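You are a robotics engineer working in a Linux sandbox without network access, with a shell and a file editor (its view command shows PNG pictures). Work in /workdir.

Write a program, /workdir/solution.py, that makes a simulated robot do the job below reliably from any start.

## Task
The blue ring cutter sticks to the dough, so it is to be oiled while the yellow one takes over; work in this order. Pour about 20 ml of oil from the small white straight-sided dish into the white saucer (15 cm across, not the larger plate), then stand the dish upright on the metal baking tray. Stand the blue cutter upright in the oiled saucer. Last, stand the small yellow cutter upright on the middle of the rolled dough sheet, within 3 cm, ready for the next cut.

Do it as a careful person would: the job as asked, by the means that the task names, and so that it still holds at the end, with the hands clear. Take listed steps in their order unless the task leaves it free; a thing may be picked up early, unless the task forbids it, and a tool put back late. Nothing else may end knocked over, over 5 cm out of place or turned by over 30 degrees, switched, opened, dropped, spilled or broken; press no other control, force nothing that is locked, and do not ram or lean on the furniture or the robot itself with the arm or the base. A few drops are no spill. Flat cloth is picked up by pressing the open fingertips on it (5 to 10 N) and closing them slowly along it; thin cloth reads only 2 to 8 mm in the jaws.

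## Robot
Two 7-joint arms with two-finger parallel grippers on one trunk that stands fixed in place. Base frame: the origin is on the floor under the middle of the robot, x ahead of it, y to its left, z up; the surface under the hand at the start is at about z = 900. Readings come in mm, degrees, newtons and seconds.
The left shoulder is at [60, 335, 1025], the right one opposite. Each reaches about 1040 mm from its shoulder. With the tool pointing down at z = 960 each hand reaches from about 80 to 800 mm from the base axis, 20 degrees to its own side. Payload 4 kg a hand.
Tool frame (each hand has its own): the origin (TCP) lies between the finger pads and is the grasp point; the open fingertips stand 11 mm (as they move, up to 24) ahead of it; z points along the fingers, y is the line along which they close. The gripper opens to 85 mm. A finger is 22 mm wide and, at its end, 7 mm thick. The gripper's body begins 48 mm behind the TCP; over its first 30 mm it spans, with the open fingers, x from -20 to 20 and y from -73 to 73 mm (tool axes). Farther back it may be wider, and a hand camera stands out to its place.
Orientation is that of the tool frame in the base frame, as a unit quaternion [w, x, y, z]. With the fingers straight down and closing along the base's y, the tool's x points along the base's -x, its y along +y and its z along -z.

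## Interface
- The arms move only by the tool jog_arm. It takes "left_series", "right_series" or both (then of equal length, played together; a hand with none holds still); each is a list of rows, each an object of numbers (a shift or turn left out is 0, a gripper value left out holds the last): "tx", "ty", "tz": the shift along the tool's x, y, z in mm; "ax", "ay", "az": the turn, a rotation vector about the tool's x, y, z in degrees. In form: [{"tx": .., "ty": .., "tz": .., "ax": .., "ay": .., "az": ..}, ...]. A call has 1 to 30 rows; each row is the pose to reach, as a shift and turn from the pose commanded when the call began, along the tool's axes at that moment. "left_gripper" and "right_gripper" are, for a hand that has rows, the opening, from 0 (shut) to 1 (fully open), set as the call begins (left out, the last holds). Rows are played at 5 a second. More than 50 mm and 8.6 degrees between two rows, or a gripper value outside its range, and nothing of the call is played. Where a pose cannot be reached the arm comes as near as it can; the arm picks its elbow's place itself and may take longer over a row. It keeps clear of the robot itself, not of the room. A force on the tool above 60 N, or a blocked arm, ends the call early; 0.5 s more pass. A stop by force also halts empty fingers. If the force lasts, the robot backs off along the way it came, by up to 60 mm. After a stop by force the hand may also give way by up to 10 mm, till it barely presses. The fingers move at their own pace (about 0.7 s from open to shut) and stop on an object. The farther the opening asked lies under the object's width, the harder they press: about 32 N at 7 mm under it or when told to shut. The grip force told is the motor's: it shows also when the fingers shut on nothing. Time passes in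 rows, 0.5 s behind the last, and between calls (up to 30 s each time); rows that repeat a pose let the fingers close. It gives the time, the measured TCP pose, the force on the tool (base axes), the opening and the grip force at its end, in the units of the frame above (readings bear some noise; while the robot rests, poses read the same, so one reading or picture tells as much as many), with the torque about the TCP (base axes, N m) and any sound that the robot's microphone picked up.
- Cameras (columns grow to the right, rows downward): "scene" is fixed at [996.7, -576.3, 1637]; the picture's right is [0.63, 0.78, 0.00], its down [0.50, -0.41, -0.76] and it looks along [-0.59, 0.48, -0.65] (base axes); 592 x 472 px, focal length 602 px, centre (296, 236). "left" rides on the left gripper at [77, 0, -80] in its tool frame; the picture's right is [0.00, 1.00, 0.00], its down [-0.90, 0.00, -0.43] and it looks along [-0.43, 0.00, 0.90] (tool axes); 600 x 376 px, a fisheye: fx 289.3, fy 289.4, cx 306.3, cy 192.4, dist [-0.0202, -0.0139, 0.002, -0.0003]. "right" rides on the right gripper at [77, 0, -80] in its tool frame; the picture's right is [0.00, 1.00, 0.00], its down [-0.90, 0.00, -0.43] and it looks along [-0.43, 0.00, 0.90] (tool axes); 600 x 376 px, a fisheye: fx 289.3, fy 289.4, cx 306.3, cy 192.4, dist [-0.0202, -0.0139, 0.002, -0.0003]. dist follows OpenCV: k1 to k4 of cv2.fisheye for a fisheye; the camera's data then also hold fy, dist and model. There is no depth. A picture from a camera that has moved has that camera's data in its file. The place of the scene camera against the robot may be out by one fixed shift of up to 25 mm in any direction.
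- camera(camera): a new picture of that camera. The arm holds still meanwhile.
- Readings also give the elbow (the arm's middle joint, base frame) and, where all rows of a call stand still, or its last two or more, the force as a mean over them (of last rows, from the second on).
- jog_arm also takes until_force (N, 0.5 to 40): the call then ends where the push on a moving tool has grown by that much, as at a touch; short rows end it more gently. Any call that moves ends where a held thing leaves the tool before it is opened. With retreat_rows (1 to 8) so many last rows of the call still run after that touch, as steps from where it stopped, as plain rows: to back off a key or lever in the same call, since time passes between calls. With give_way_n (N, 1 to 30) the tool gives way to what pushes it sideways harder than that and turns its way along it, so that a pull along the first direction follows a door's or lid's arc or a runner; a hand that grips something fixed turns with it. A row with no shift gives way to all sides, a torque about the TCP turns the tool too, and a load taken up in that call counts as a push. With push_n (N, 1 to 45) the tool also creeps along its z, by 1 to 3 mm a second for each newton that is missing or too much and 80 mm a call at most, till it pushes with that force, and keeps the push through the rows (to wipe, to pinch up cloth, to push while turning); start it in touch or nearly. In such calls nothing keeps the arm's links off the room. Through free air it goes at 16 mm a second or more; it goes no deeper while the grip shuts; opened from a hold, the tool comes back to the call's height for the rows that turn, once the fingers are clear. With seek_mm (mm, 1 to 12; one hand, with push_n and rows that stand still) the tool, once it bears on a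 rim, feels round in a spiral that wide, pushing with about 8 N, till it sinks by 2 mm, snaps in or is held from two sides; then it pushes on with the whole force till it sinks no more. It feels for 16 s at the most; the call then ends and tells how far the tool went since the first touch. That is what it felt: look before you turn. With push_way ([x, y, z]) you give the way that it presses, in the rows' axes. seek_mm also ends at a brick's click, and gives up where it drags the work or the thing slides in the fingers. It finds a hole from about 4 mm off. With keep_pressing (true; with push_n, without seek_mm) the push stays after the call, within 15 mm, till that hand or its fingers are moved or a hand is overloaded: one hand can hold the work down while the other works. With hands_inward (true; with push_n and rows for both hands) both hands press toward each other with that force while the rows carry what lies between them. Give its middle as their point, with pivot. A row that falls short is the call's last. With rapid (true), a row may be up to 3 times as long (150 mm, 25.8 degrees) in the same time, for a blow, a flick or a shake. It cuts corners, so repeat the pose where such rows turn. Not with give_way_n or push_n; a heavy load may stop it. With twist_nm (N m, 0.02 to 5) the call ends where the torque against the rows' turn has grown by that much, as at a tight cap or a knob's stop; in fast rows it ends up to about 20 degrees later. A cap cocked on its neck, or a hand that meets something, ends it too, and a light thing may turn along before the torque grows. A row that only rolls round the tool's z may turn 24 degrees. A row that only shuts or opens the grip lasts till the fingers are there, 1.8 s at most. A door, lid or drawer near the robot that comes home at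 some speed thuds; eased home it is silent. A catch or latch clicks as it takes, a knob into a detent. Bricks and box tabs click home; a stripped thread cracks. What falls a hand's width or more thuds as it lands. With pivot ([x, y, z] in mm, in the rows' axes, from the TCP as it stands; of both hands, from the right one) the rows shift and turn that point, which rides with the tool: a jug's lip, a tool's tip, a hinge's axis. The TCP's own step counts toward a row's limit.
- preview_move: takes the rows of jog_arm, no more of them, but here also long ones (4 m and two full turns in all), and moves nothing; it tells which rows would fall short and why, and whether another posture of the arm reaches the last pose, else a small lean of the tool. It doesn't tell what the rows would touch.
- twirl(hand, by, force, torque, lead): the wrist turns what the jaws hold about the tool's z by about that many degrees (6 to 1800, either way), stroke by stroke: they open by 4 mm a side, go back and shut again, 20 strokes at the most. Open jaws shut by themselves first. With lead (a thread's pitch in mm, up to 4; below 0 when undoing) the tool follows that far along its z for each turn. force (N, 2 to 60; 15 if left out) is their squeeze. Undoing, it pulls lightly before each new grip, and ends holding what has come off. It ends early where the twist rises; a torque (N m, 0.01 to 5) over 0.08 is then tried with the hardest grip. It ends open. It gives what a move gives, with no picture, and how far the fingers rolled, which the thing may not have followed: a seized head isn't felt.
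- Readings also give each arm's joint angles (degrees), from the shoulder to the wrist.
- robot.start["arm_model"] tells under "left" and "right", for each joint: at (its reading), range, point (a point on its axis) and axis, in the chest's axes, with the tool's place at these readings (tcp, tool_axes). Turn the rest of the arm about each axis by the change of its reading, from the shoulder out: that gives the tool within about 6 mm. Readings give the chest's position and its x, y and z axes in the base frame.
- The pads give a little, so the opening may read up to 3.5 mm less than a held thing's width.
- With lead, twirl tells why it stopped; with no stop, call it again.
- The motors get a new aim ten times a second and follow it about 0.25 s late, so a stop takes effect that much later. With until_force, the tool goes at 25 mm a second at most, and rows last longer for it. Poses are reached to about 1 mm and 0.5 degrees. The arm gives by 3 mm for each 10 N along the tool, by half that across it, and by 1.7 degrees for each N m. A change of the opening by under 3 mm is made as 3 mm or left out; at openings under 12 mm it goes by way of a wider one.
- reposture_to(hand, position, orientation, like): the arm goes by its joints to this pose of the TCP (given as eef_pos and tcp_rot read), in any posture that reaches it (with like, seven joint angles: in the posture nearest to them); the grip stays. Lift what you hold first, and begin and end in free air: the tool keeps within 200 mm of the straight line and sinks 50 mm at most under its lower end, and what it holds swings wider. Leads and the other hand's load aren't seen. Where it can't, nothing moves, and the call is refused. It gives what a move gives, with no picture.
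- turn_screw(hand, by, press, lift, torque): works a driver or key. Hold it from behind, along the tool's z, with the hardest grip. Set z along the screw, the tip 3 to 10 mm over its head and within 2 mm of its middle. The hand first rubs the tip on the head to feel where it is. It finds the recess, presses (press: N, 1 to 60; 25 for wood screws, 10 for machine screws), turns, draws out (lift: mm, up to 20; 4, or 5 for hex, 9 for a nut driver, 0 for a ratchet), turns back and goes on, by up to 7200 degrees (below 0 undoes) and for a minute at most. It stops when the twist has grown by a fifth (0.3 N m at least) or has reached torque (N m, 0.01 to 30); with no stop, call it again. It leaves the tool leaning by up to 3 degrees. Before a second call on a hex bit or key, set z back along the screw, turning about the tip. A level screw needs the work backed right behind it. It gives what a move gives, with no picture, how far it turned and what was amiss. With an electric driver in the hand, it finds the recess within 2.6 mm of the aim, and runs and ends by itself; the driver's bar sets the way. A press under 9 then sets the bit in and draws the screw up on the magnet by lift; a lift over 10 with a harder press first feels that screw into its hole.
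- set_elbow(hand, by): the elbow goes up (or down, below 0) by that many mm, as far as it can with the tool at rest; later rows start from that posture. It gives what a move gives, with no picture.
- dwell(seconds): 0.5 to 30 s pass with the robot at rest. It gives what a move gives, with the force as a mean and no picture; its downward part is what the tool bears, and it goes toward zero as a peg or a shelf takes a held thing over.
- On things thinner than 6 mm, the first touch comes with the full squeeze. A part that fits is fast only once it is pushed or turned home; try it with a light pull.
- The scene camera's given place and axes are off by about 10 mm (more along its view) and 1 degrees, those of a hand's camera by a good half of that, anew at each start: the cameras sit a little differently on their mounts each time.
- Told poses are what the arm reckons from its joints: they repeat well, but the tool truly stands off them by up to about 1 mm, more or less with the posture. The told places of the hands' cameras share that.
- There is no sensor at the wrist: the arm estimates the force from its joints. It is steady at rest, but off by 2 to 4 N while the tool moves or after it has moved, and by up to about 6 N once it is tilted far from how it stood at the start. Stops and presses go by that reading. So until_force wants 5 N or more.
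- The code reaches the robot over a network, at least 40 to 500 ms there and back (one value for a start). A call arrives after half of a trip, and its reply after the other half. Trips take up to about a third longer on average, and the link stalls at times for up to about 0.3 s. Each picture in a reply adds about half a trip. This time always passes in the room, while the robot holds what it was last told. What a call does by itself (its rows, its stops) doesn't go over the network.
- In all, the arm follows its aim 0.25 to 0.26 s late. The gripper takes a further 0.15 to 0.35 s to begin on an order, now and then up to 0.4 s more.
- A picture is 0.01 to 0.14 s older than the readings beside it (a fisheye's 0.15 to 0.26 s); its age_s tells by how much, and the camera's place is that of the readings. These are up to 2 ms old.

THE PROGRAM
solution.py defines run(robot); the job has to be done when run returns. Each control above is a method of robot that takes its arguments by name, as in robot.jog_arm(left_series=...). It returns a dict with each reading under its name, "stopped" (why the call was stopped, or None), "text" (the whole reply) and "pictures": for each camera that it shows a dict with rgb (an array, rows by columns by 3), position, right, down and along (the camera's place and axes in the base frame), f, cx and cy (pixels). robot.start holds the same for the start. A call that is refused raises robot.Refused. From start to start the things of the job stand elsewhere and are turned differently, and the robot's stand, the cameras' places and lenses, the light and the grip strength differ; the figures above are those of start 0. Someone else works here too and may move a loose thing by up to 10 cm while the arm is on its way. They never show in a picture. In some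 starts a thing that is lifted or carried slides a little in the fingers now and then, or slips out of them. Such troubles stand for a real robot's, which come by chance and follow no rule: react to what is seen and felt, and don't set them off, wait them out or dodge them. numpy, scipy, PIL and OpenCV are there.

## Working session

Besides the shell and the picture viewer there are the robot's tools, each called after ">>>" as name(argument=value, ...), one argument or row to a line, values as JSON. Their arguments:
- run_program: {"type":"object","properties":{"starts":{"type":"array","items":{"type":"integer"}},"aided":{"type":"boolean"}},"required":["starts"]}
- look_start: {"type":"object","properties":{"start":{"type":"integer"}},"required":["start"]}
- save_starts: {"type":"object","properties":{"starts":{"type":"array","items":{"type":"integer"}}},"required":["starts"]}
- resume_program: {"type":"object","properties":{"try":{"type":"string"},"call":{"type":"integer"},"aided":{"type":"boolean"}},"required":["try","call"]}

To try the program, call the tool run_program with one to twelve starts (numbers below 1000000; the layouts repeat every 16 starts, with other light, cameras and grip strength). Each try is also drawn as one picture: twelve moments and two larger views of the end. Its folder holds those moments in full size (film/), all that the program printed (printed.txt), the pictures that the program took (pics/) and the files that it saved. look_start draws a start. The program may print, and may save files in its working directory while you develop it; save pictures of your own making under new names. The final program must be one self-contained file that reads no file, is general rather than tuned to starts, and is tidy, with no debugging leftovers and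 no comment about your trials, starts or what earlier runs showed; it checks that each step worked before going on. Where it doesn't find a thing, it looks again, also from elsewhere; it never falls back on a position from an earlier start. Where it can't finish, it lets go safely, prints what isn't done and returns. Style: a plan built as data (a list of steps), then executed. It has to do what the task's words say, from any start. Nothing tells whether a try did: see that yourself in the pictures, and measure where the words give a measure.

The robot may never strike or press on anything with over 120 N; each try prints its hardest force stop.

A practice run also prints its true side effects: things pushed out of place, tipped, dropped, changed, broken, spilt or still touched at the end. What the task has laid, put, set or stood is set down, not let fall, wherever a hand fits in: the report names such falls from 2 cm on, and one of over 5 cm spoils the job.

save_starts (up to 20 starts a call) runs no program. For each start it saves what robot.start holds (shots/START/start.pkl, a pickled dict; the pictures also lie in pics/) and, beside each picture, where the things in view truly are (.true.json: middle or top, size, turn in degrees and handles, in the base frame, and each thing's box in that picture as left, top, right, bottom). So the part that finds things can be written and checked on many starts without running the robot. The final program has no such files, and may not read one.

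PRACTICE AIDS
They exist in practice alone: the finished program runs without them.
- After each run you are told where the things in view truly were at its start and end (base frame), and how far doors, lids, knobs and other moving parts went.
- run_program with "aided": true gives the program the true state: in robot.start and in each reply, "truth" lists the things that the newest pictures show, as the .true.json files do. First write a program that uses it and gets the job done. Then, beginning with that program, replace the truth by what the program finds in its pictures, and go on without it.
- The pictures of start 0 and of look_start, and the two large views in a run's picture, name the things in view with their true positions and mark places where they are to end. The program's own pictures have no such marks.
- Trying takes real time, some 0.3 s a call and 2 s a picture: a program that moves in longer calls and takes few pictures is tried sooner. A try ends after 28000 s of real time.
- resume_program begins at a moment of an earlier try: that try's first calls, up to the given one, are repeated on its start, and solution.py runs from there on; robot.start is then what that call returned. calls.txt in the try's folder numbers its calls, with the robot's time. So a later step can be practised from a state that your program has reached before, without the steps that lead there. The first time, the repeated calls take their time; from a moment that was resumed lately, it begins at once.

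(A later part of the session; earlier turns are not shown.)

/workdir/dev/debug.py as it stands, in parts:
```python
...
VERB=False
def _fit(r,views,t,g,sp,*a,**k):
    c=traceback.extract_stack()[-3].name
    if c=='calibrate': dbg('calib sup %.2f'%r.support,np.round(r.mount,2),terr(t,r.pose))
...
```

```bash
cd /workdir && sed -i 's/def _fit(r,views,t,g,sp,\*a,\*\*k):/def _fit(r,views,t,*a,**k):/' dev/debug.py && ./mk.sh dev/debug.py && cat src/a_base.py src/b_vision.py
```

```text
1503 final.py
"""Oil a saucer from a dish, then stand the dish and two dough cutters in their places.

Lengths are in mm, angles in degrees, volumes in ml, and places in the robot's base frame.
A hand's frame is its tool frame with y and z reversed, so that z is up when the fingers
point down; its x is the camera's side. A thing's frame lies in the middle of its foot.
"""
import contextlib
import copy
import functools
import itertools
from dataclasses import dataclass, replace

import cv2
import numpy as np
from scipy.ndimage import gaussian_filter1d, map_coordinates, maximum_filter
from scipy.optimize import brentq, minimize
from scipy.spatial.transform import Rotation


class Trouble(Exception):
    """An action did not work out; it may be tried again."""


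class OutOfReach(Trouble):
    """An arm could not follow its rows."""


# ------------------------------------------------------------------------------ geometry

UP = np.array([0.0, 0.0, 1.0])
FLIP = np.diag([1.0, -1.0, -1.0])


def turn(x=0.0, y=0.0, z=0.0):
    """The matrix of a rotation vector."""
    return Rotation.from_rotvec(np.radians([x, y, z])).as_matrix()


def turn_vector(matrix):
    return np.degrees(Rotation.from_matrix(matrix).as_rotvec())


def wrap(angle):
    return (angle + 180) % 360 - 180


def unit(vectors):
    return vectors / np.maximum(np.linalg.norm(vectors, axis=-1, keepdims=True), 1e-9)


def apart(a, b):
    """The distance of two places, seen from above."""
    return float(np.hypot(a[0] - b[0], a[1] - b[1]))


def circles(rings, count):
    """Points round the z axis on each (radius, height) ring."""
    a = np.arange(count) * 2 * np.pi / count
    return np.array([np.c_[r * np.cos(a), r * np.sin(a), np.full(count, z)] for r, z in rings])


class Pose:
    """A place p with axes R."""

    def __init__(self, p=(0, 0, 0), R=np.eye(3)):
        self.p, self.R = np.array(p, float), R

    def __matmul__(self, other):
        return Pose(self.place(other.p), self.R @ other.R)

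    def place(self, points):
        return np.asarray(points, float) @ self.R.T + self.p

    def local(self, points):
        return (np.asarray(points, float) - self.p) @ self.R

    def inverse(self):
        return Pose(self.local([0, 0, 0]), self.R.T)

    def at_height(self, z):
        return Pose([*self.p[:2], z], self.R)

    def raised(self, by):
        return Pose(self.p + by * UP, self.R)

    def at_yaw(self, yaw):
        """The pose turned about its own z till it heads along yaw."""
        return Pose(self.p, self.R @ turn(z=yaw - self.yaw))

    def gap_to(self, other):
        """The distance and the angle to another pose."""
        return np.linalg.norm(other.p - self.p), np.linalg.norm(turn_vector(self.R.T @ other.R))

    @property
    def tilt(self):
        return float(np.degrees(np.arccos(np.clip(self.R[2, 2], -1, 1))))

    @property
    def yaw(self):
        R = self.R
        return float(np.degrees(np.arctan2(R[1, 0] - R[0, 1], R[0, 0] + R[1, 1])))


def aimed(p, yaw, lean=0.0, roll=0.0):
    """A pose whose x heads along yaw; lean swings the fingers toward the camera's side."""
    return Pose(p, turn(z=yaw) @ turn(x=roll) @ turn(y=-lean))


# -------------------------------------------------------------------------------- things

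TABLE = 900.0
WORKSPACE = np.array([400.0, -50.0, TABLE]), 700.0      # middle and radius of the area searched


@dataclass(frozen=True)
class Round:
    """A round thing, told by (radius, height) rings."""
    name: str
    colour: str
    outline: tuple
    roughness: float        # how far the real outline strays from the rings
    hollows: tuple = ()     # sets of rings, seen through which its colour is weaker
    stands_out: bool = True  # whether its outline shows against the ground

    @property
    def radius(self):
        return max(r for r, _ in self.outline)

    @property
    def height(self):
        return max(z for _, z in self.outline)

    @property
    def middle(self):
        return self.height / 2 * UP

    def lying(self, footing, heading, tilt=97.0):
        """Its pose on its side, with its top heading some way."""
        return aimed(footing + self.radius * UP, heading, -tilt) @ Pose(-self.middle)

    @property
    def edges(self):
        """Sets of rings, each with 1 if the colour fades outward across it, -1 if inward."""
        return [(self.outline, 1)] * self.stands_out + [(rings, -1) for rings in self.hollows]


@dataclass(frozen=True)
class Flat:
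    """A flat thing that others are stood on."""
    name: str
    top: float              # height of the face that bears them


SAUCER = Round("saucer", "white", ((74.8, 19.3),), 0.4)
DISH_MOUTH, DISH_BOTTOM = (40.55, 45.0), (38.1, 9.0)
DISH = Round("oil dish", "white", ((45.0, 44.8), (43.0, 2.0)), 0.6, ((DISH_MOUTH,),))
DISH_ON_METAL = replace(DISH, hollows=((DISH_MOUTH,), (DISH_MOUTH, DISH_BOTTOM)), stands_out=False)
BLUE = Round("blue cutter", "blue", ((27.7, 33.4), (30.5, 17.0), (28.8, 0.5)), 1.2,
             (((25.9, 33.4), (28.8, 0.5)),))
YELLOW = Round("yellow cutter", "yellow", ((20.7, 33.3), (23.5, 17.0), (22.3, 0.5)), 1.2,
               (((18.5, 33.3), (21.2, 0.5)),))
TRAY = Flat("baking tray", 4.0)
DOUGH = Flat("dough sheet", 8.0)
THINGS = SAUCER, TRAY, DOUGH, DISH, BLUE, YELLOW

UPRIGHT = 6.0                                   # a thing tilted less than this stands upright
FALLEN = 45.0                                   # one tilted more than this lies on its side
SAUCER_FLOOR = 6.5
TRAY_HALF, TRAY_RIM = np.array([195.0, 135.0]), 18.0
DISH_FLOOR, DISH_BORE = 7.4, 38.1               # the dish's hollow: its floor's height, its radius
DISH_LIP = np.array([0.0, -45.0, 46.0])


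# -------------------------------------------------------------------------------- vision

RING_POINTS = 96


class View:
    """A picture with its camera. Pixels hidden by the robot or its load read as NaN."""

    def __init__(self, picture):
        self.rgb = np.array(picture["rgb"], np.float32)
        axes = np.array([picture["right"], picture["down"], picture["along"]], float).T
        self.told = self.pose = Pose(picture["position"], Rotation.from_matrix(axes).as_matrix())
        self.focal = np.array([picture["f"], picture.get("fy", picture["f"])], float)
        self.centre = np.array([picture["cx"], picture["cy"]], float)
        self.fisheye = picture["dist"] if picture.get("model") == "fisheye" else None
        if self.fisheye is not None:
            rows, columns = np.indices(self.rgb.shape[:2])
            off_axis = np.hypot(columns - self.centre[0], rows - self.centre[1]) / self.focal[0]
            self.rgb[off_axis > 1.03] = np.nan

    def remounted(self, mount):
        """The same picture with the camera shifted and turned on its mount."""
        view = copy.copy(self)
        view.pose = self.told @ Pose(mount[:3], turn(*mount[3:]))
        return view

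    def project(self, points):
        q = self.pose.local(points)
        if self.fisheye is None:
            return q[..., :2] / np.maximum(q[..., 2:], 1.0) * self.focal + self.centre
        angle = np.minimum(np.arctan2(np.hypot(q[..., :1], q[..., 1:2]), q[..., 2:]), 1.6)
        bent = angle * np.polyval([*self.fisheye[::-1], 1.0], angle * angle)
        return unit(q[..., :2]) * bent * self.focal + self.centre

    def hiding(self, *bodies):
        """The same picture without what these convex bodies cover."""
        cover = np.zeros(self.rgb.shape[:2], np.uint8)
        for points in bodies:
            pixels = np.clip(self.project(np.reshape(points, (-1, 3))), -9999, 9999)
            cv2.fillConvexPoly(cover, cv2.convexHull(pixels.round().astype(np.int32)), 1)
        view = copy.copy(self)
        view.rgb = self.rgb.copy()
        view.rgb[cv2.dilate(cover, np.ones((5, 5), np.uint8)) > 0] = np.nan
        return view

    def tint(self, colour):
        """How strongly each pixel shows a colour."""
        r, g, b = np.moveaxis(self.rgb, 2, 0)
        if colour == "blue":
            return np.maximum(np.minimum(g, b) - r, 0)
        if colour == "yellow":
            return np.maximum(np.minimum(r, g) - b, 0)
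        return np.minimum(np.minimum(r, g), b)

    def sample(self, image, points):
        """The image's values where a grid of points shows."""
        pixels = np.clip(self.project(points), -9, 9999).astype(np.float32)
        return cv2.remap(image, pixels[..., 0], pixels[..., 1], cv2.INTER_LINEAR,
                         borderMode=cv2.BORDER_CONSTANT, borderValue=(np.nan,) * 4)


def level_grid(middle, half, z, step):
    """Points on a level square, rows along x and columns along y."""
    ticks = np.arange(-(half // step), half // step + 1) * step
    x, y = np.meshgrid(middle[0] + ticks, middle[1] + ticks, indexing="ij")
    return np.dstack([x, y, np.full_like(x, z, float)])


def slopes(view, image, grid):
    """Toward where the image grows on a grid, as vectors of nearly unit length at edges."""
    plan = cv2.GaussianBlur(view.sample(image, grid), (5, 5), 0.9)
    slope = np.nan_to_num(np.dstack(np.gradient(plan)))
    return slope / (np.linalg.norm(slope, axis=2, keepdims=True) + 4.0)


def pattern_match(field, points, weights, step):
    """For each cell of a field, the weighted mean of the field at points laid round that cell."""
    cells = np.round(points[:, :2] / step).astype(int)
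    size = np.abs(cells).max()
    kernel = np.zeros((2 * size + 1, 2 * size + 1, field.shape[2]), np.float32)
    np.add.at(kernel, tuple((cells + size).T), weights / len(points))
    return sum(cv2.filter2D(field[..., k], -1, kernel[..., k], borderType=cv2.BORDER_CONSTANT)
               for k in range(field.shape[2]))


def trace(view, image, rings, pose, window, falling):
    """Look for edges, up to window mm off, round some rings or round what shows through them.

    falling is 1 for the first, where the image falls outward, and -1 for the second. Gives
    the rings' points, the edges' pixels, the normals and the edges' strengths (0 for none).
    """
    points = circles(rings, RING_POINTS)
    pixels = view.project(pose.place(points))
    tangents = np.roll(pixels, -1, 1) - np.roll(pixels, 1, 1)
    normals = unit(tangents[..., ::-1] * [1, -1])
    outward = ((pixels - pixels.mean(1, keepdims=True)) * normals).sum((1, 2), keepdims=True)
    points, pixels = points.reshape(-1, 3), pixels.reshape(-1, 2)
    normals = (normals * np.sign(outward)).reshape(-1, 2)
    beyond = pixels @ normals.T - (pixels * normals).sum(1)     # of each point, past each tangent
    bounding = beyond.max(0 if falling == 1 else 1) < 0.05
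    points, pixels, normals = points[bounding], pixels[bounding], normals[bounding] * falling

    reach = max(2.5, window * pixels_per_mm(view, pose))
    offsets = np.arange(-reach, reach + 0.01, 0.25)
    across = pixels[:, None] + offsets[:, None] * normals[:, None]
    values = map_coordinates(image, [across[..., 1], across[..., 0]], order=1, cval=np.nan)
    seen = np.isfinite(values).all(1)
    fall = -4 * gaussian_filter1d(values[seen], 3, axis=1, order=1, mode="nearest")
    best = (fall * (1 - 0.5 * (offsets / reach) ** 2)).argmax(1)
    strength = fall[np.arange(len(best)), best] * (best > 1) * (best < len(offsets) - 2)
    edges = pixels[seen] + offsets[best, None] * normals[seen]
    return points[seen], edges, normals[seen], np.maximum(strength, 0)


def pixels_per_mm(view, pose):
    return view.focal[0] / np.linalg.norm(pose.place([0, 0, 25]) - view.pose.p)


@dataclass
class Fit:
    pose: Pose
    support: float          # share of the visible outline that has an edge on it
    seen: float = 1.0       # share of the outline that is visible
    mount: np.ndarray = None


def fit(views, thing, guess, spread, windows=(5, 3, 2), mount_spread=(0,) * 6):
    """Move a thing, and the camera on its mount, till the thing's outline lies on edges.

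    spread tells how far the guess may be off: along its x, y and z, and about its x and y.
    """
    scale = np.array([*spread, *mount_spread], float)
    free = np.flatnonzero(scale)
    images = [view.tint(thing.colour) for view in views]
    middle = Pose([0, 0, 0.6 * thing.height])

    def state(x):
        pose = guess @ middle @ Pose(x[:3], turn(*x[3:5])) @ middle.inverse()
        return pose, [view.remounted(x[5:]) for view in views] if scale[5:].any() else views

    def misses(x, traces):
        pose, cameras = state(x)
        return np.concatenate([((cameras[k].project(pose.place(points)) - edges) * normals).sum(1)
                               for k, points, edges, normals, _ in traces])

    x = np.zeros(11)
    for window in windows:
        pose, cameras = state(x)
        traces = [(k, *trace(cameras[k], images[k], rings, pose, window, falling))
                  for k in range(len(views)) for rings, falling in thing.edges]
        strength = np.concatenate([t[4] for t in traces])
        slack = 0.4 + pixels_per_mm(cameras[0], pose) * max(thing.roughness, window / 5)
        for _ in range(4):
            miss = misses(x, traces)
            weight = np.clip(strength / 12, 0, 1) ** 2 / (1 + (miss / slack) ** 2) ** 2 / slack ** 2
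            rates = np.array([misses(x + 1e-4 * scale * (np.arange(11) == k), traces) - miss
                              for k in free]) / 1e-4
            normal = (rates * weight) @ rates.T + np.eye(len(free))
            pull = (rates * weight) @ miss + x[free] / scale[free]
            x[free] -= scale[free] * np.linalg.solve(normal, pull)
    hits = (np.abs(misses(x, traces)) < 1.3 * slack) & (strength > 4)
    whole = RING_POINTS * len(thing.edges) * len(views)
    return Fit(state(x)[0], hits.sum() / max(len(hits), 0.4 * whole), len(hits) / whole, x[5:])


def fit_held(view, thing, hand, grip):
    """The best fit of a held thing that may have slid or turned between the fingers."""
    held = hand @ grip.inverse()

    def fit_from(guess):
        return fit([view], thing, guess, (5, 3, 5, 3, 6), (3.5, 2.5, 2, 2))

    def merit(found):
        slide = (found.pose.place(thing.middle) - held.place(thing.middle)) @ hand.R
        return (found.support - np.abs(slide) @ (0.008, 0, 0.004) - 0.05 * max(0, abs(slide[1]) - 3)
                - 0.004 * found.pose.gap_to(held)[1])

    fits = [fit_from(held)]
    if merit(fits[0]) < 0.93:
        for x, z, angle in itertools.product((-5, 0, 5), range(-24, 19, 6), (-9, 0, 9)):
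            fits.append(fit_from(hand @ Pose([x, 0, z], turn(y=angle)) @ grip.inverse()))
    return fit_from(max(fits, key=merit).pose)


def coloured(rgb, colour):
    """Which pixels have the hue of a cutter."""
    hue, saturation, value = np.moveaxis(cv2.cvtColor(np.nan_to_num(rgb), cv2.COLOR_RGB2HSV), 2, 0)
    low, high = {"blue": (175, 215), "yellow": (28, 60)}[colour]
    return (hue > low) & (hue < high) & (saturation > 0.22) & (saturation * value > 18)


def has_colour(view, thing, pose):
    """Whether a cutter's wall shows the cutter's hue nearly all round."""
    if thing.colour == "white":
        return True
    wall = [(r - inset, z) for r, z in thing.outline[:2] for inset in (0.5, 1.5, 3)]
    rgb = view.sample(view.rgb, pose.place(circles(wall, 36)))
    seen = np.isfinite(rgb).all((0, 2))
    return seen.sum() > 10 and coloured(rgb, thing.colour).any(0)[seen].mean() > 0.75


def likely_spots(view, thing, near, reach, z):
    """Places within reach at which edges run as they would round a thing at height z."""
    step = 2.0
    image = view.tint(thing.colour)
    spots = []
    for rings, falling in thing.edges:
        match = 0
        for radius, height in (rings[0], rings[-1]):
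            grid = level_grid(near, reach + thing.radius, z + height, step)
            ring = circles([(radius, 0)], 180)[0]
            inward = -falling * unit(ring)[:, :2]
            match += pattern_match(slopes(view, image, grid), ring, inward, step)
        inside = np.linalg.norm(grid[..., :2] - near[:2], axis=2) < reach
        peaks = inside & (match == maximum_filter(match, 9))
        spots += list(grid[peaks][np.argsort(-match[peaks])[:5 if falling == 1 else 3]])
    return [np.array([x, y, z]) for x, y, _ in spots]


def ranked_fits(view, thing, guesses, spread):
    """The fits from some guesses that have the thing's colour, the best first."""
    fits = [fit([view], thing, guess, spread, (thing.radius / 8, 4, 2.5, 2)) for guess in guesses]
    return sorted((f for f in fits if has_colour(view, thing, f.pose)),
                  key=lambda f: -f.support * (1 + f.seen))


def find_upright(view, thing, near, reach, z, spread):
    """A thing that stands at height z within reach of a place, or None."""
    fits = ranked_fits(view, thing, map(Pose, likely_spots(view, thing, near, reach, z)), spread)
    needed = 0.6 if thing.colour == "white" and view.fisheye is None else 0.75
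    return next((f for f in fits if f.support > needed), None)


def find_tilted(view, thing, near, reach, z):
    """A thing that rests with one side on something higher than z, or None."""
    random = np.random.default_rng(0)
    middle = Pose(thing.middle)

    def shaken(pose):
        shake = Pose(random.normal(0, 4, 3), turn(*random.normal(0, 6, 2)))
        return pose @ middle @ shake @ middle.inverse()

    guesses = [aimed(spot + thing.middle, yaw, 16) @ middle.inverse()
               for spot in likely_spots(view, thing, near, reach, z + 10)
               for yaw in range(0, 360, 60)]
    for _ in range(3):
        fits = ranked_fits(view, thing, guesses, (12, 12, 6, 10, 10))[:3]
        guesses = [f.pose for f in fits] + [shaken(f.pose) for f in fits * 14]
    return next((f for f in fits if f.support > 0.8 and f.pose.tilt < 40), None)


def find_lying(view, thing, near, reach, z):
    """A cutter on its side, by the shape of its patch of colour: its top is the slimmer end."""
    patch = coloured(view.rgb, thing.colour).astype(np.float32)
    grid = level_grid(near, reach, z + thing.radius, 2.0)
    tint = np.nan_to_num(view.tint(thing.colour)) * cv2.dilate(patch, np.ones((3, 3)))
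    plan = np.nan_to_num(view.sample(tint, grid))
    match = cv2.GaussianBlur(plan, (0, 0), 6) - cv2.GaussianBlur(plan, (0, 0), 16)
    spot = grid[np.unravel_index(match.argmax(), match.shape)]

    top, shoulder, foot = thing.outline
    halves = circles([top, (top[0], shoulder[1]), shoulder, foot], 32).reshape(2, -1, 3)
    zoom, half = 3, int(1.8 * thing.radius * pixels_per_mm(view, Pose(spot)))
    corner = view.project(spot).round() - half
    tint = cv2.warpAffine(tint, np.c_[np.eye(2), -corner] * zoom, (2 * half * zoom,) * 2)
    shown = tint > max(0.45 * np.percentile(tint, 90), 10)

    def pose_at(x, y, lift, heading, dip):
        return thing.lying(spot + [x, y, lift - thing.radius], heading, 97 + dip)

    def mismatch(numbers):
        shape = np.zeros(shown.shape, np.uint8)
        for points in halves:
            pixels = (view.project(pose_at(*numbers).place(points)) - corner) * zoom
            cv2.fillConvexPoly(shape, cv2.convexHull(pixels.round().astype(np.int32)), 1)
        oddness = numbers ** 2 @ (0, 0, 5e-4, 0, 5e-5)
        return (1 + (shape != shown).sum()) / (1 + shown.sum()) + oddness

    steps = np.r_[np.zeros((1, 5)), np.diag([4, 4, 3, 20, 8])]
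    best = min((minimize(mismatch, steps[0], method="Nelder-Mead",
                         options={"initial_simplex": steps + [0, 0, 0, heading, 0], "maxfev": 200})
                for heading in range(0, 360, 45)), key=lambda result: result.fun)
    return Fit(pose_at(*best.x), 1 - best.fun) if best.fun < 0.2 else None


def find_tray(view, near, reach):
    """The tray, x along its length: a rectangle of edges round a plain grey floor. Or None."""
    step = 5.0
    grid = level_grid(near, reach + 240, TABLE + TRAY_RIM, step)
    white = cv2.GaussianBlur(view.tint("white"), (3, 3), 0)
    slope = slopes(view, 60 * np.log(white + 25), grid)
    rgb = view.sample(view.rgb, grid)
    grey = (rgb.min(2) > 50) & (rgb.min(2) > 0.65 * rgb.max(2))
    plain = np.where(grey, 1 - 2 * np.linalg.norm(slope, axis=2), -1) * np.isfinite(rgb[..., 0])

    rim, inward = [], []
    for axis, side in itertools.product((0, 1), (-1, 1)):
        normal, along = np.eye(3)[axis] * side, np.eye(3)[1 - axis]
        run = np.arange(20 - TRAY_HALF[1 - axis], TRAY_HALF[1 - axis] - 20, 2.0)
        rim += [normal * TRAY_HALF[axis] + along * s for s in run]
        inward += [-normal] * len(run)
    floor = level_grid((0, 0), TRAY_HALF[0], 0, step).reshape(-1, 3)
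    floor = floor[(np.abs(floor[:, :2]) < TRAY_HALF - 30).all(1)]

    distance = np.linalg.norm(grid[..., :2] - near[:2], axis=2)
    penalty = np.where(distance < reach, 0.03 * distance / reach, 9.0)
    options = []
    for yaw in range(0, 180, 3):
        R = turn(z=yaw)
        match = (0.6 * pattern_match(slope, rim @ R.T, (inward @ R.T)[:, :2], step)
                 + 0.4 * pattern_match(plain[..., None].astype(np.float32), floor @ R.T, 1, step))
        cell = np.unravel_index((match - penalty).argmax(), match.shape)
        options.append((float(match[cell]), Pose([*grid[cell][:2], TABLE], R)))
    match, pose = max(options, key=lambda option: option[0])
    seen = np.mean([np.isfinite(view.sample(white, pose.place(part + TRAY_RIM * UP)[None])).mean()
                    for part in (rim, floor)])
    return Fit(pose, match / seen, seen) if seen > 0.25 and match > 0.4 * seen else None


def find_dough(view, near, reach):
    """The middle of the pale sheet on the red mat, without the rounds cut from it. Or None."""
    step = 2.0
    grid = level_grid(near, reach + 200, TABLE + DOUGH.top, step)
    rgb = view.sample(view.rgb, grid)
    r, g, b = np.moveaxis(np.nan_to_num(rgb), 2, 0)
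    red = (r > 70) & (g < 0.72 * r) & (b < 0.8 * r)
    pale = (g > 90) & (g > 0.85 * r) & (b > 0.62 * g) & (r > 0.7 * g)

    def disc(size):
        return cv2.getStructuringElement(cv2.MORPH_ELLIPSE, (size, size))

    mask = cv2.morphologyEx(pale.astype(np.uint8), cv2.MORPH_OPEN, disc(5))
    mask = cv2.morphologyEx(mask, cv2.MORPH_CLOSE, disc(7))
    outlines = cv2.findContours(mask, cv2.RETR_EXTERNAL, cv2.CHAIN_APPROX_SIMPLE)[0]
    for outline in sorted(outlines, key=cv2.contourArea, reverse=True):
        sheet = cv2.fillConvexPoly(np.zeros_like(mask), cv2.convexHull(outline), 1)
        border = cv2.dilate(sheet, disc(13)) > cv2.dilate(sheet, disc(5))
        uncut = cv2.morphologyEx(sheet * ~red, cv2.MORPH_OPEN, disc(35)) > 0
        if uncut.sum() * step ** 2 < 20000 or sheet.sum() * step ** 2 > 100000:
            continue
        middle = grid[uncut].mean(0)
        if red[border].mean() > 0.3 and apart(middle, near) < reach:
            return Fit(Pose([*middle[:2], TABLE]), float(red[border].mean()))
    return None


# ----------------------------------------------------------------------------------- oil

OIL_SCALE = 1.15                    # the dish holds more than a plain cylinder of its bore
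OIL_BULGE = 1.5                     # how high oil stands over the lip before it runs
SAUCER_SLOPE = (30.0, 74.8), (7.5, 18.5)                # radii of the saucer's bowl, its heights
POOL_VOLUME = (38.0, 41.0, 44.0, 47.0, 55.0), (9.0, 14.0, 20.0, 26.0, 46.0)   # radii, volumes


def oil_volume(level, tilt):
    """The oil in the tilted dish whose surface lies that high over the middle of its foot."""
    z = np.linspace(DISH_FLOOR, DISH.height, 300)
    sin, cos = np.sin(np.radians(max(tilt, 0.1))), np.cos(np.radians(tilt))
    chord = np.clip((level - z * cos) / sin / DISH_BORE, -1, 1)
    areas = DISH_BORE ** 2 * (np.arccos(-chord) + chord * np.sqrt(1 - chord ** 2))
    return OIL_SCALE * areas.mean() * (z[-1] - z[0]) / 1000


def oil_kept(tilt):
    """The most oil that stays in the dish at this tilt."""
    a = np.radians(tilt)
    return oil_volume(DISH.height * np.cos(a) - DISH_MOUTH[0] * np.sin(a) + OIL_BULGE, tilt)


def gauge_oil(view, dish):
    """The oil in the held dish, from the height at which its floor turns yellow. Or None."""
    floor = level_grid((0, 0), DISH_BORE, DISH_FLOOR, 0.5).reshape(-1, 3)
    floor = floor[np.hypot(floor[:, 0], floor[:, 1]) < DISH_BORE - 2]
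    eye = dish.local(view.pose.p)
    at_mouth = floor + (eye - floor) * (DISH.height - DISH_FLOOR) / (eye[2] - DISH_FLOOR)
    points = dish.place(floor[np.hypot(at_mouth[:, 0], at_mouth[:, 1]) < DISH_BORE])
    r, g, b = view.sample(view.rgb, points[None])[0].T + 3
    yellow, heights = np.log((r + g) / 2 / b), points[:, 2] - dish.p[2]
    yellow, heights = yellow[np.isfinite(yellow)], heights[np.isfinite(yellow)]
    bands = np.round(heights / 0.3).astype(int)
    levels = np.array([k for k in np.unique(bands) if (bands == k).sum() >= 8])
    profile = np.array([np.median(yellow[bands == k]) for k in levels])
    if len(profile) < 20:
        return None
    limit = np.percentile(profile, 5) + 0.14
    dry = np.flatnonzero((profile < limit) & (levels > levels[profile.argmax()]))
    if not len(dry) or profile.max() < limit + 0.1:
        return None
    k = dry[0]
    return oil_volume(0.3 * np.interp(limit, profile[[k, k - 1]], levels[[k, k - 1]]), dish.tilt)


def gauge_pool(view, saucer):
    """The oil in the saucer, from the radius of its pool. None unless that is a clean circle."""
    radii = np.arange(30, 60, 0.25)
    rings = circles([(r, np.interp(r, *SAUCER_SLOPE)) for r in radii], 72)
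    white = np.log(view.sample(view.tint("white"), rings + [*saucer[:2], TABLE]) + 10)
    rise = np.nan_to_num(gaussian_filter1d(white, 2, axis=0, order=1)) * (radii > 36.5)[:, None]
    clear = rise.max(0) > 0.03
    edge = radii[rise.argmax(0)][clear]
    if len(edge) < 25:
        return None
    terms = np.c_[np.ones(len(edge)), unit(rings[0, clear, :2])]
    circle = np.array([np.median(edge), 0, 0])
    for slack in (3, 2, 1, 0.5, 0.5):
        weighted = terms.T / (1 + ((edge - terms @ circle) / slack) ** 2) ** 2
        circle = np.linalg.solve(weighted @ terms + np.diag([0, 0.3, 0.3]), weighted @ edge)
    if circle[0] < POOL_VOLUME[0][0] or (np.abs(edge - terms @ circle) < 0.6).mean() < 0.75:
        return None
    return float(np.interp(circle[0], *POOL_VOLUME))
```

```bash
cd /workdir && cat src/c_arm.py
```

```text
# ---------------------------------------------------------------------------------- arms

CLEAR = TABLE + 100.0               # an empty hand at this height passes over everything
POLE = np.array([-50.0, 0.0])       # the post between the shoulders
CAMERA = np.array([77.0, 0.0, 80.0])
SIGHT = turn(y=17.5) @ -UP          # from the camera, past the fingertips
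FREE, LOADED, GENTLE = (40, 8), (18, 5), (6, 2)     # paces, in mm and degrees a row
ROW_KEYS = "tx", "ty", "tz", "ax", "ay", "az"


def gripper_bodies(opening):
    """Convex pieces that cover the gripper, in the hand's frame."""
    half, tip = opening / 2, -24 + 13 * (opening / 85) ** 2
    finger = [(9, half - 1, half + 9, tip - 1), (12, half - 1, half + 13, tip + 13),
              (12, half - 1, half + 17, tip + 45)]
    knuckle = [(13, half - 1, half + 29, tip + 44), (13, 0.6 * half, 60 + 0.3 * half, 62)]
    return [[(x, side * y, z) for depth, inner, outer, z in piece
             for x in (-depth, depth) for y in (inner, outer)]
            for piece in (finger, knuckle) for side in (-1, 1)]


@functools.lru_cache
def hand_points(*openings):
    """Corners of the gripper at some openings, of its base and of its camera."""
    base = circles([(40, 85), (50, 150)], 8).reshape(-1, 3)
    camera = [(100, y, z) for y in (-25, 25) for z in (60, 100)]
    return np.vstack([*itertools.chain(*map(gripper_bodies, openings)), base, camera])


class Arm:
    """One arm, with its camera and what it holds."""

    UPPER, FORE, HAND = 421.0, 314.0, 309.5

    def __init__(self, robot, side):
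        self.robot, self.side = robot, side
        self.mirror = 1 if side == "right" else -1
        self.shoulder = np.array([60.0, -332.0 * self.mirror, 1025.0])
        self.mount = None           # the camera's error on its mount, once measured
        self.load = None            # the thing held
        self.grip = Pose()          # the hand in the frame of the thing held
        self.read(robot.start)

    def read(self, reply):
        w, x, y, z = reply[f"{self.side}_tcp_rot"]
        tool_axes = Rotation.from_quat([x, y, z, w]).as_matrix()
        self.hand = Pose(reply[f"{self.side}_eef_pos"], tool_axes @ FLIP)
        self.opening = reply[f"{self.side}_opening"]
        self.joints = np.array(reply[f"{self.side}_joint angles"], float)
        self.elbow = np.array(reply[f"{self.side}_elbow"], float)

    @property
    def pose(self):
        """The pose of the load, or of the hand when it is empty."""
        return self.hand @ self.grip.inverse()

    @property
    def twist(self):
        """How far the wrist is wound, counterclockwise from above."""
        return self.mirror * self.joints[6]

    def bodies(self):
        """Convex pieces that cover the arm with some room to spare."""
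        ball = circles([(45, -55), (72, 0), (45, 55)], 8)
        joints = [self.shoulder, self.elbow, *self.hand.place([self.HAND * UP, 100 * UP])]
        hand = self.hand.place(hand_points(round(self.opening)))
        return [hand] + [[a + ball, b + ball] for a, b in zip(joints, joints[1:])]

    def bearing(self, p):
        """The heading of a place from the shoulder."""
        return float(np.degrees(np.arctan2(p[1] - self.shoulder[1], p[0] - self.shoulder[0])))

    def posture(self, hand):
        """Rough joint angles, shoulder to wrist, that reach a pose with the elbow up. Or None."""
        wrist = hand.place(self.HAND * UP)
        span = np.linalg.norm(wrist - self.shoulder)
        bend = (span ** 2 - self.UPPER ** 2 - self.FORE ** 2) / (2 * self.UPPER * self.FORE)
        if abs(bend) >= 1:
            return None
        along = (wrist - self.shoulder) / span
        rise = np.arccos((span ** 2 + self.UPPER ** 2 - self.FORE ** 2) / (2 * span * self.UPPER))
        upper = along * np.cos(rise) + unit(UP - along * along[2]) * np.sin(rise)
        fore = unit(along * span - upper * self.UPPER) @ hand.R
        angles = np.degrees([np.arccos(along[2]) - rise, 0, np.arccos(bend), 0, np.arccos(-fore[2]),
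                             self.mirror * np.arctan2(-fore[1], fore[0])])
        return np.r_[self.mirror * self.bearing(wrist), angles]

    def ease(self, hand):
        """By how many degrees the joints stay clear of their ends and the wrist of the robot."""
        q = self.posture(hand)
        if q is None:
            return -90.0
        wrist = hand.place(self.HAND * UP)
        room = min(apart(wrist, column) for column in (POLE, self.shoulder * [1, -1, 1]))
        return min(q[1] + 20, q[3] - 15, 135 - q[3], 3 * (q[5] - 28), 117 - q[5], 175 - abs(q[6]),
                   (room - 180) / 3)

    def series(self, poses):
        """The rows that take the load, or the empty hand, through some poses."""
        steps = [self.hand.inverse() @ pose @ self.grip for pose in poses]
        rows = [np.r_[FLIP @ step.p, FLIP @ turn_vector(step.R)].tolist() for step in steps]
        return {f"{self.side}_series": [dict(zip(ROW_KEYS, row)) for row in rows]}

    def reaches(self, poses):
        """Whether the robot says that it can take the load through some poses."""
        return "fall short" not in self.robot.preview_move(**self.series(poses))["text"]

    def holds(self):
        """Whether the load still keeps the fingers apart."""
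        return self.load is not None and self.opening > HOLDS[self.load].width / 2

    def follow(self, poses, opening=None, guard=None):
        """Go through some poses. True if the guard, a force, ended the move at a touch."""
        order = self.series([*poses, poses[-1], poses[-1]])
        if opening is not None:
            order[f"{self.side}_gripper"] = opening / 85
        if guard is not None:
            order["until_force"] = guard
        reply = self.robot.jog_arm(**order)
        self.read(reply)
        stopped = reply["stopped"] or ""
        if self.load and ("left the tool" in stopped or not self.holds()):
            raise Trouble(f"the {self.load.name} slipped in the fingers")
        if guard is not None and "as much as was asked" in stopped:
            return True
        if stopped:
            raise Trouble(f"the {self.side} arm {stopped}")
        distance, angle = self.pose.gap_to(poses[-1])
        if distance > 6 or angle > 3:
            raise OutOfReach(f"the {self.side} arm fell short of a pose")
        return False

    def way(self, goal):
        """The poses, by share, of a straight way to a goal on which the wrist never winds up.

        An upright load stays so. Otherwise it is the hand that leans evenly on the way.
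        """
        grip = self.grip if max(self.pose.tilt, goal.tilt) > 20 else Pose()
        start, end = self.pose @ grip, goal @ grip
        twists = np.array([self.twist + wrap(start.yaw - self.bearing(start.p) - self.twist),
                           wrap(end.yaw - self.bearing(end.p))])
        leans = np.array([turn_vector(turn(z=-self.bearing(pose.p)) @ pose.R @ turn(z=-twist))
                          for pose, twist in zip((start, end), twists)])

        def between(share):
            mix = np.array([1 - share, share])
            p = mix @ [start.p, end.p]
            R = turn(z=self.bearing(p)) @ turn(*mix @ leans) @ turn(z=mix @ twists)
            return Pose(p, R) @ grip.inverse()

        return between

    def move(self, goal, pace, opening=None, guard=None):
        """Go straight to a pose, starting and ending softly. True if the guard ended it."""
        between = self.way(goal)
        shares = np.linspace(0, 1, 21)
        gaps = np.array([between(a).gap_to(between(b)) for a, b in zip(shares, shares[1:])])
        count = max(1, int(np.ceil((gaps * 20 / pace).max())))
        legs = int(np.ceil(count / 25))
        speeds = np.r_[0.25, 0.75, np.ones(int(np.ceil(count / legs)) - 1), 0.6, 0.2]
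        for leg in range(legs):
            poses = [between((leg + share) / legs) for share in np.cumsum(speeds) / speeds.sum()]
            if self.follow(poses, opening, guard):
                return True
            if guard is None:
                self.raise_elbow()
        return False

    def raise_elbow(self):
        """Bring the elbow back up if it has swung out and down."""
        q = self.posture(self.hand)
        if q is None:
            return
        sag = self.shoulder[2] + self.UPPER * np.cos(np.radians(q[1])) - self.elbow[2]
        if sag > 50:
            with contextlib.suppress(self.robot.Refused):
                self.read(self.robot.set_elbow(hand=self.side, by=float(sag)))

    def set_fingers(self, opening):
        self.follow([self.pose] * 5, opening)

    def let_go(self):
        """Open the fingers and rise clear of what they held."""
        opening = HOLDS[self.load].opening
        self.load, self.grip = None, Pose()
        self.set_fingers(opening)
        self.move(self.hand.at_height(CLEAR + 5), LOADED)

    def travel(self, goal, opening=85):
        """Take the empty hand to a pose over the things, rising first if it is among them."""
        if self.hand.p[2] < CLEAR - 15:
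            self.move(self.hand.at_height(CLEAR), LOADED)
        with contextlib.suppress(OutOfReach):
            self.move(goal, FREE, opening)
            swing = self.joints[0] - self.mirror * self.bearing(goal.place(self.HAND * UP))
            if abs(swing) < 80 and abs(self.joints[2]) < 80:
                return
        self.untwist(goal)
        self.move(goal, FREE, opening)

    def untwist(self, goal):
        """Draw the hand in and up, then go by the joints to an elbow-up posture facing a pose."""
        def drawn_in(pose):
            spot = self.shoulder + turn(z=self.bearing(pose.p)) @ [430, 0, 0]
            return aimed([*spot[:2], CLEAR + 130], pose.yaw)

        with contextlib.suppress(OutOfReach):
            self.move(drawn_in(self.hand), FREE)
        if self.hand.p[2] < CLEAR + 40:
            raise Trouble(f"the {self.side} arm has no room to change its posture")
        station = drawn_in(goal)
        x, y, z, w = Rotation.from_matrix(station.R @ FLIP).as_quat().tolist()
        self.read(self.robot.reposture_to(hand=self.side, position=station.p.tolist(),
                                          orientation=[w, x, y, z],
                                          like=self.posture(station).tolist()))

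    def park(self):
        """Move the hand, if it is empty, up and out to its own side."""
        spot = np.array([400.0, -600.0 * self.mirror, TABLE + 290])
        if not self.load and np.linalg.norm(self.hand.p - spot) > 10:
            self.travel(aimed(spot, self.bearing(spot) + 90 * self.mirror))

    def look(self):
        """A picture from the hand's camera, without the gripper."""
        view = View(self.robot.camera(camera=self.side)["pictures"][self.side])
        if self.mount is not None:
            view = view.remounted(self.mount)
        return view.hiding(*map(self.hand.place, gripper_bodies(self.opening)))

    def past_load(self, view):
        """The same picture without the load."""
        return view.hiding(self.pose.place(circles(self.load.outline, 24)))

    def viewpoints(self, target, distance):
        """Comfortable poses from which the camera has a place in the middle of its picture."""
        poses = []
        twists, leans, rolls = range(-140, 141, 20), range(-10, 51, 15), (-20, 0, 20)
        for twist, lean, roll in itertools.product(twists, leans, rolls):
            R = aimed(target, self.bearing(target) + twist, lean, roll).R
            hand = Pose(target - R @ (CAMERA + distance * SIGHT), R)
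            if hand.p[2] >= CLEAR - 4 and self.ease(hand) > 12:
                poses.append(hand)
        return poses

    def face(self, target, distance):
        """Bring the camera over a place, as squarely as is comfortable, and take a picture."""
        def cost(hand):
            slant = np.degrees(np.arccos(-(hand.R @ SIGHT)[2]))
            return slant + 0.08 * self.hand.gap_to(hand)[1] - min(self.ease(hand), 25)

        poses = self.viewpoints(target, distance)
        if not poses:
            raise Trouble(f"the {self.side} camera cannot get a view")
        self.travel(min(poses, key=cost))
        return self.look()
```

```bash
cd /workdir && sed -n 1,340p src/d_job.py
```

```text
# ------------------------------------------------------------------------------ planning

@dataclass(frozen=True)
class Hold:
    """How a thing is taken and carried."""
    contact: tuple          # the point between the pads, in the thing's frame
    depth: float            # how far that point lies ahead of the TCP
    roll: float
    leans: tuple
    opening: float          # of the fingers as they come and go
    width: float            # what the fingers read when they hold it
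    carry: float            # how high over the table its foot is carried

    def grip(self, lean):
        return aimed(self.contact, 0, lean, self.roll) @ Pose(self.depth * UP)


CUTTER_LEANS = -15, 0, 10, 20, 30, 40
RIGHTING_LEAN = 60                  # takes a fallen cutter so that it can be stood up
TURNING_LEANS = 100, 130, -90, -60  # these only serve to lay it another way
HOLDS = {
    DISH: Hold((0, 42, 43.5), 0, -3.7, (0, 15, 30), opening=27, width=6.5, carry=45),
    BLUE: Hold((0, 0, 17), 12, 0, CUTTER_LEANS, opening=83, width=59, carry=30),
    YELLOW: Hold((0, 0, 17), 13, 0, CUTTER_LEANS, opening=70, width=45, carry=30),
}

STEEPEST = 82.0             # the dish is never tilted farther
LOOKOUTS = (430, -80), (670, -100), (450, -430), (430, 270)     # together they show the worktop


def aloft(thing, pose):
    """A thing's pose at the height at which it is carried."""
    dip = thing.radius * np.sin(np.radians(pose.tilt))
    return pose.at_height(TABLE + HOLDS[thing].carry + 1.4 * dip)


def pouring(saucer, yaw, tilt):
    """The dish's pose with its lip over the saucer's middle and its foot clear of the saucer."""
    R = turn(z=yaw) @ turn(x=tilt)
    lowest = TABLE + np.interp(tilt, (0, 40), (HOLDS[DISH].carry, SAUCER.height + 7))
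    return Pose([*saucer[:2], lowest + DISH_LIP[2] * R[2, 2]] - R @ DISH_LIP, R)


def ranked_yaws(arm, grip, poses_at, hindrance=lambda hand: 0.0):
    """(merit, yaw) pairs for a load that is to take some poses at one yaw, the best first."""
    bearing = arm.bearing(poses_at(0)[0].p)
    options = []
    for twist in range(-150, 151, 10):
        hands = [pose @ grip for pose in poses_at(bearing + twist)]
        merit = min(22, *map(arm.ease, hands)) - 0.03 * abs(twist) - hindrance(hands[0])
        options.append((merit, bearing + twist))
    now = arm.pose.yaw
    return sorted(options, key=lambda option: 0.02 * abs(wrap(option[1] - now)) - option[0])


def within_tray(tray, p, margin):
    """Whether a place lies that far inside the tray's rim."""
    return bool((np.abs(tray.local(p)[:2]) < TRAY_HALF - margin).all())


def distance_to_line(point, a, b):
    a, b, point = a[:2], b[:2], point[:2]
    share = np.clip((point - a) @ (b - a) / max((b - a) @ (b - a), 1e-9), 0, 1)
    return apart(point, a + share * (b - a))


def detour(start, end, obstacles):
    """The places to pass, none or one, on a short way round some (middle, radius) obstacles."""
    def cost(vias):
        legs = list(zip([start, *vias], [*vias, end]))
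        intrusion = sum(max(0, min(radius, apart(middle, start), apart(middle, end))
                            - min(distance_to_line(middle, a, b) for a, b in legs))
                        for middle, radius in obstacles)
        return sum(apart(a, b) for a, b in legs) + 30 * len(vias) + 12 * intrusion

    aside = unit(np.cross(UP, end - start))
    vias = [start + share * (end - start) + offset * aside
            for share in (0.1, 0.3, 0.5, 0.7, 0.9) for offset in range(-150, 151, 25)]
    return min([[]] + [[via] for via in vias if via[0] > min(start[0], end[0]) - 10], key=cost)


# ----------------------------------------------------------------------------------- job

class Job:
    """What is known of the room, and the actions and checks that the plan is made of."""

    def __init__(self, robot):
        self.robot = robot
        self.arms = [Arm(robot, "left"), Arm(robot, "right")]
        self.where = {}                 # the last known pose of each thing
        self.scene_mount = None         # the scene camera's error, once measured
        self.homes = {}                 # where each thing stood before it was taken
        self.first_view = self.scene(robot.start)
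        self.oil_at_first = None
        self.oil_poured = 0.0

    # finding things

    def level_under(self, p):
        """The height at which a thing at this place would stand."""
        if SAUCER in self.where and apart(p, self.where[SAUCER].p) < 45:
            return TABLE + SAUCER_FLOOR
        if TRAY in self.where and within_tray(self.where[TRAY], p, 30):
            return TABLE + TRAY.top
        if DOUGH in self.where and apart(p, self.where[DOUGH].p) < 120:
            return TABLE + DOUGH.top
        return TABLE

    def footing(self, p):
        """The point under a place on which a thing would stand."""
        return np.array([*p[:2], self.level_under(p)])

    def find(self, view, thing, near, reach, spread=(12, 12, 4, 2, 2)):
        """The fit of a thing within reach of a place, or None. A hand camera also tries askew."""
        if isinstance(thing, Flat):
            return (find_tray if thing is TRAY else find_dough)(view, near, reach)
        level = TABLE if thing is SAUCER else self.level_under(near)
        found = None
        if thing is DISH and level == TABLE + TRAY.top:
            found = find_upright(view, DISH_ON_METAL, near, reach, level, spread)
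        found = found or find_upright(view, thing, near, reach, level, spread)
        support = found.support if found else 0
        if view.fisheye is not None and thing in HOLDS and support < 0.88:
            askew = (thing is not DISH and find_lying(view, thing, near, reach, level)
                     or find_tilted(view, thing, near, reach, level))
            if askew and askew.support > support + 0.05:
                return askew
        return found

    def scene(self, reply=None):
        """A picture from the scene camera, without the arms."""
        view = View((reply or self.robot.camera(camera="scene"))["pictures"]["scene"])
        return view.hiding(*(body for arm in self.arms for body in arm.bodies()))

    def survey(self, *views):
        """Take from the scene camera the places of things that are new or have clearly moved."""
        views, spread = views or [self.scene()], (30, 30, 30, 0, 0)
        if self.scene_mount is not None:
            views, spread = [view.remounted(self.scene_mount) for view in views], (30, 30, 6, 0, 0)
        for view, thing in itertools.product(views, THINGS):
            known = self.where.get(thing)
            if self.holder(thing) or (thing is DOUGH and known):
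                continue
            near, reach = WORKSPACE if known is None else (known.p, 170)
            found = self.find(view, thing, near, reach, spread)
            if found and (known is None or apart(found.pose.p, known.p) > 30):
                self.where[thing] = found.pose

    def sight(self, view, thing, reach=130):
        """Look for a thing where it was last. Gives how far off it is, or None if not seen."""
        known = self.where[thing].p
        found = self.find(view, thing, known, reach)
        if found is None:
            return None
        self.where[thing] = found.pose
        return apart(found.pose.p, known)

    def viewer(self, p):
        """The arm that is best sent to look at a place."""
        return min(self.arms, key=lambda arm: (max(apart(arm.shoulder, p), 720), arm.mount is None,
                                               apart(arm.hand.p, p)))

    def engage(self, arm):
        """Get the other arm out of the way."""
        for other in self.arms:
            if other is not arm:
                other.park()

    def search(self, thing):
        """Find a thing that is not where it was: by the scene camera, then from above."""
        last = self.where.pop(thing, None)
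        for arm in self.arms:
            arm.park()
        self.survey()
        spots = [known.p for known in (self.where.get(thing), last) if known]
        spots += [np.array([x, y, TABLE]) for x, y in LOOKOUTS]
        for spot in spots:
            arm = self.viewer(spot)
            if not arm.viewpoints(spot, 300):
                continue
            self.engage(arm)
            found = self.find(arm.face(spot, 300), thing, spot, 300, (15, 15, 7, 2, 2))
            if found:
                self.where[thing] = found.pose
                return
        self.where.pop(thing, None)
        raise Trouble(f"the {thing.name} is nowhere to be seen")

    def known(self, thing):
        """A thing's last known pose; it is searched for if there is none."""
        if thing not in self.where:
            self.search(thing)
        return self.where[thing]

    def inspect(self, thing, arm=None):
        """Measure a thing's pose with a hand camera from right above it. Gives the picture."""
        for _ in range(3):
            arm = arm or self.viewer(self.known(thing).p)
            self.ready(arm)
            view = arm.face(self.known(thing).p + 15 * UP, 200 if isinstance(thing, Round) else 300)
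            moved = self.sight(view, thing)
            if moved is None:
                self.search(thing)
                arm = None
            elif moved < 40:
                return view
        raise Trouble(f"the {thing.name} cannot be seen clearly")

    def ready(self, arm):
        """Make an arm the working one, measuring its camera's mount the first time."""
        self.engage(arm)
        for _ in range(3):
            if arm.mount is not None:
                return
            self.calibrate(arm)
        if arm.mount is None:
            raise Trouble(f"the {arm.side} camera's pictures of the saucer do not agree")

    def calibrate(self, arm):
        """Fit the hand camera's mount to the saucer's rim as seen from several sides."""
        spot = self.known(SAUCER).p
        self.engage(arm)
        found = self.find(arm.face(spot, 260), SAUCER, spot, 160, (20, 20, 8, 0, 0))
        if found is None or abs(found.pose.p[2] - TABLE) > 40:
            return self.search(SAUCER)
        guess = found.pose.at_height(TABLE)
        target = guess.p + SAUCER.height * UP
        options = [arm.hand, *arm.viewpoints(target, 185), *arm.viewpoints(target, 215)]
        chosen = [arm.hand]
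        for _ in range(3):
            chosen.append(max(options, key=lambda a: min(a.gap_to(b)[1] for b in chosen)
                              - 0.4 * a.tilt + min(arm.ease(a), 25)))
        chosen.sort(key=lambda a: wrap(a.yaw - arm.bearing(a.p)), reverse=bool(arm.twist > 0))
        views = []
        for hand in chosen:
            arm.travel(hand)
            views.append(arm.look())
        joint = fit(views, SAUCER, guess, spread=(15, 15, 0, 0, 0), windows=(28, 14, 7, 4, 2, 2),
                    mount_spread=(5, 5, 7, 0.6, 0.6, 0.6))
        self.where[SAUCER] = joint.pose
        if joint.support > 0.75:
            arm.mount = joint.mount

    def align_scene_camera(self):
        """Shift the scene camera so that it sees the saucer where a hand camera did."""
        for arm in self.arms:
            arm.park()
        view = self.scene()
        saucer = self.where[SAUCER].p
        found = self.find(view, SAUCER, saucer, 130, (30, 30, 30, 0, 0))
        if found:
            self.scene_mount = np.r_[(saucer - found.pose.p) @ view.pose.R, 0, 0, 0]
            self.where = {SAUCER: self.where[SAUCER]}
        self.survey(self.first_view, view)

    # choosing arm and grip

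    def neighbours(self, thing):
        """The other round things with their places."""
        return [(other, pose.p) for other, pose in self.where.items()
                if isinstance(other, Round) and other is not thing]

    def crowding(self, thing, hand):
        """How much the hand at a pose is hindered by what lies under it and by other things."""
        hold = HOLDS[thing]
        points = hand.place(hand_points(hold.opening, hold.width))
        total = 3 * max(0, self.level_under(hand.p) + 2 - points[:, 2].min())
        for other, p in self.neighbours(thing):
            if apart(hand.p, p) > other.radius:
                across = other.radius + 18 - np.linalg.norm(points[:, :2] - p[:2], axis=1)
                below = p[2] + other.height + 8 - points[:, 2]
                total += 0.5 * max(0, np.minimum(across, 3 * below).max())
        return total + 40 * max(0, abs(hand.R[2, 1]) - 0.1)

    def best_yaw(self, arm, thing, grip, pose):
        """A thing's pose turned about its axis to suit taking or leaving it, with its merit."""
        def poses_at(yaw):
            return [pose.at_yaw(yaw).raised(by) for by in (0, 70)]

        merit, yaw = ranked_yaws(arm, grip, poses_at, lambda hand: self.crowding(thing, hand))[0]
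        return merit, pose.at_yaw(yaw)

    def resting(self, thing):
        """A thing's pose as last seen, set straight on its ground if it is nearly so."""
        seen = self.known(thing)
        if seen.tilt > UPRIGHT:
            return seen
        level, z = self.level_under(seen.p), max(seen.p[2], TABLE)
        return Pose([*seen.p[:2], level if abs(z - level) < 5 else z])

    def pouring_way(self, yaw):
        return [pouring(self.known(SAUCER).p, yaw, tilt) for tilt in (0, 30, 55, STEEPEST)]

    def pouring_yaws(self, arm, grip):
        return ranked_yaws(arm, grip, self.pouring_way)

    def berth(self, arm, thing, grip, base):
        """The best pose in which to leave a thing on its base, with its merit."""
        middle = self.known(base)
        spots = [middle.p]
        if base is TRAY:
            spots = [middle.place([x, y, 0]) for x in range(-90, 91, 45) for y in (-35, 0, 35)]
        options = []
        for spot in spots:
            merit, pose = self.best_yaw(arm, thing, grip, Pose(self.footing(spot)))
            options.append((merit - 0.04 * apart(spot, middle.p), pose))
        return max(options, key=lambda option: option[0])

    def choose(self, thing, base, pour):
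        """The arm, grip and yaw with which a thing is best taken for all that is to follow."""
        resting = self.resting(thing)
        fallen = resting.tilt > FALLEN
        leans = (RIGHTING_LEAN, *TURNING_LEANS) if fallen else HOLDS[thing].leans
        options = []
        for arm, lean in itertools.product(self.arms, leans):
            grip = HOLDS[thing].grip(lean)
            needed, pose = self.best_yaw(arm, thing, grip, resting)
            if fallen:
                liking = needed + 20 * (lean == RIGHTING_LEAN)
            else:
                leaving = self.berth(arm, thing, grip, base)[0]
                needed = min(needed, self.pouring_yaws(arm, grip)[0][0] if pour else leaving)
                liking = min(needed, max(leaving, 0)) - (0.5 if thing is DISH else 0.12) * abs(lean)
            liking += 3 * (arm.mount is not None) - 0.02 * max(0, arm.mirror * resting.p[1] - 150)
            options.append(((needed > 0, needed > -5, liking), arm, grip, pose.yaw))
        (_, feasible, _), arm, grip, yaw = max(options, key=lambda option: option[0])
        if not feasible:
            for doubtful in (thing, base, SAUCER) if pour else (thing, base):
                self.search(doubtful)
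            raise Trouble(f"no arm can take the {thing.name} where it has to go")
        return arm, grip, yaw

    def refuge(self, arm):
        """Where to leave the load for another try: upright on a spot that a thing was taken from.

        A fallen cutter that this grip cannot stand up is laid there so that another grip can.
        """
        thing, options = arm.load, []
```

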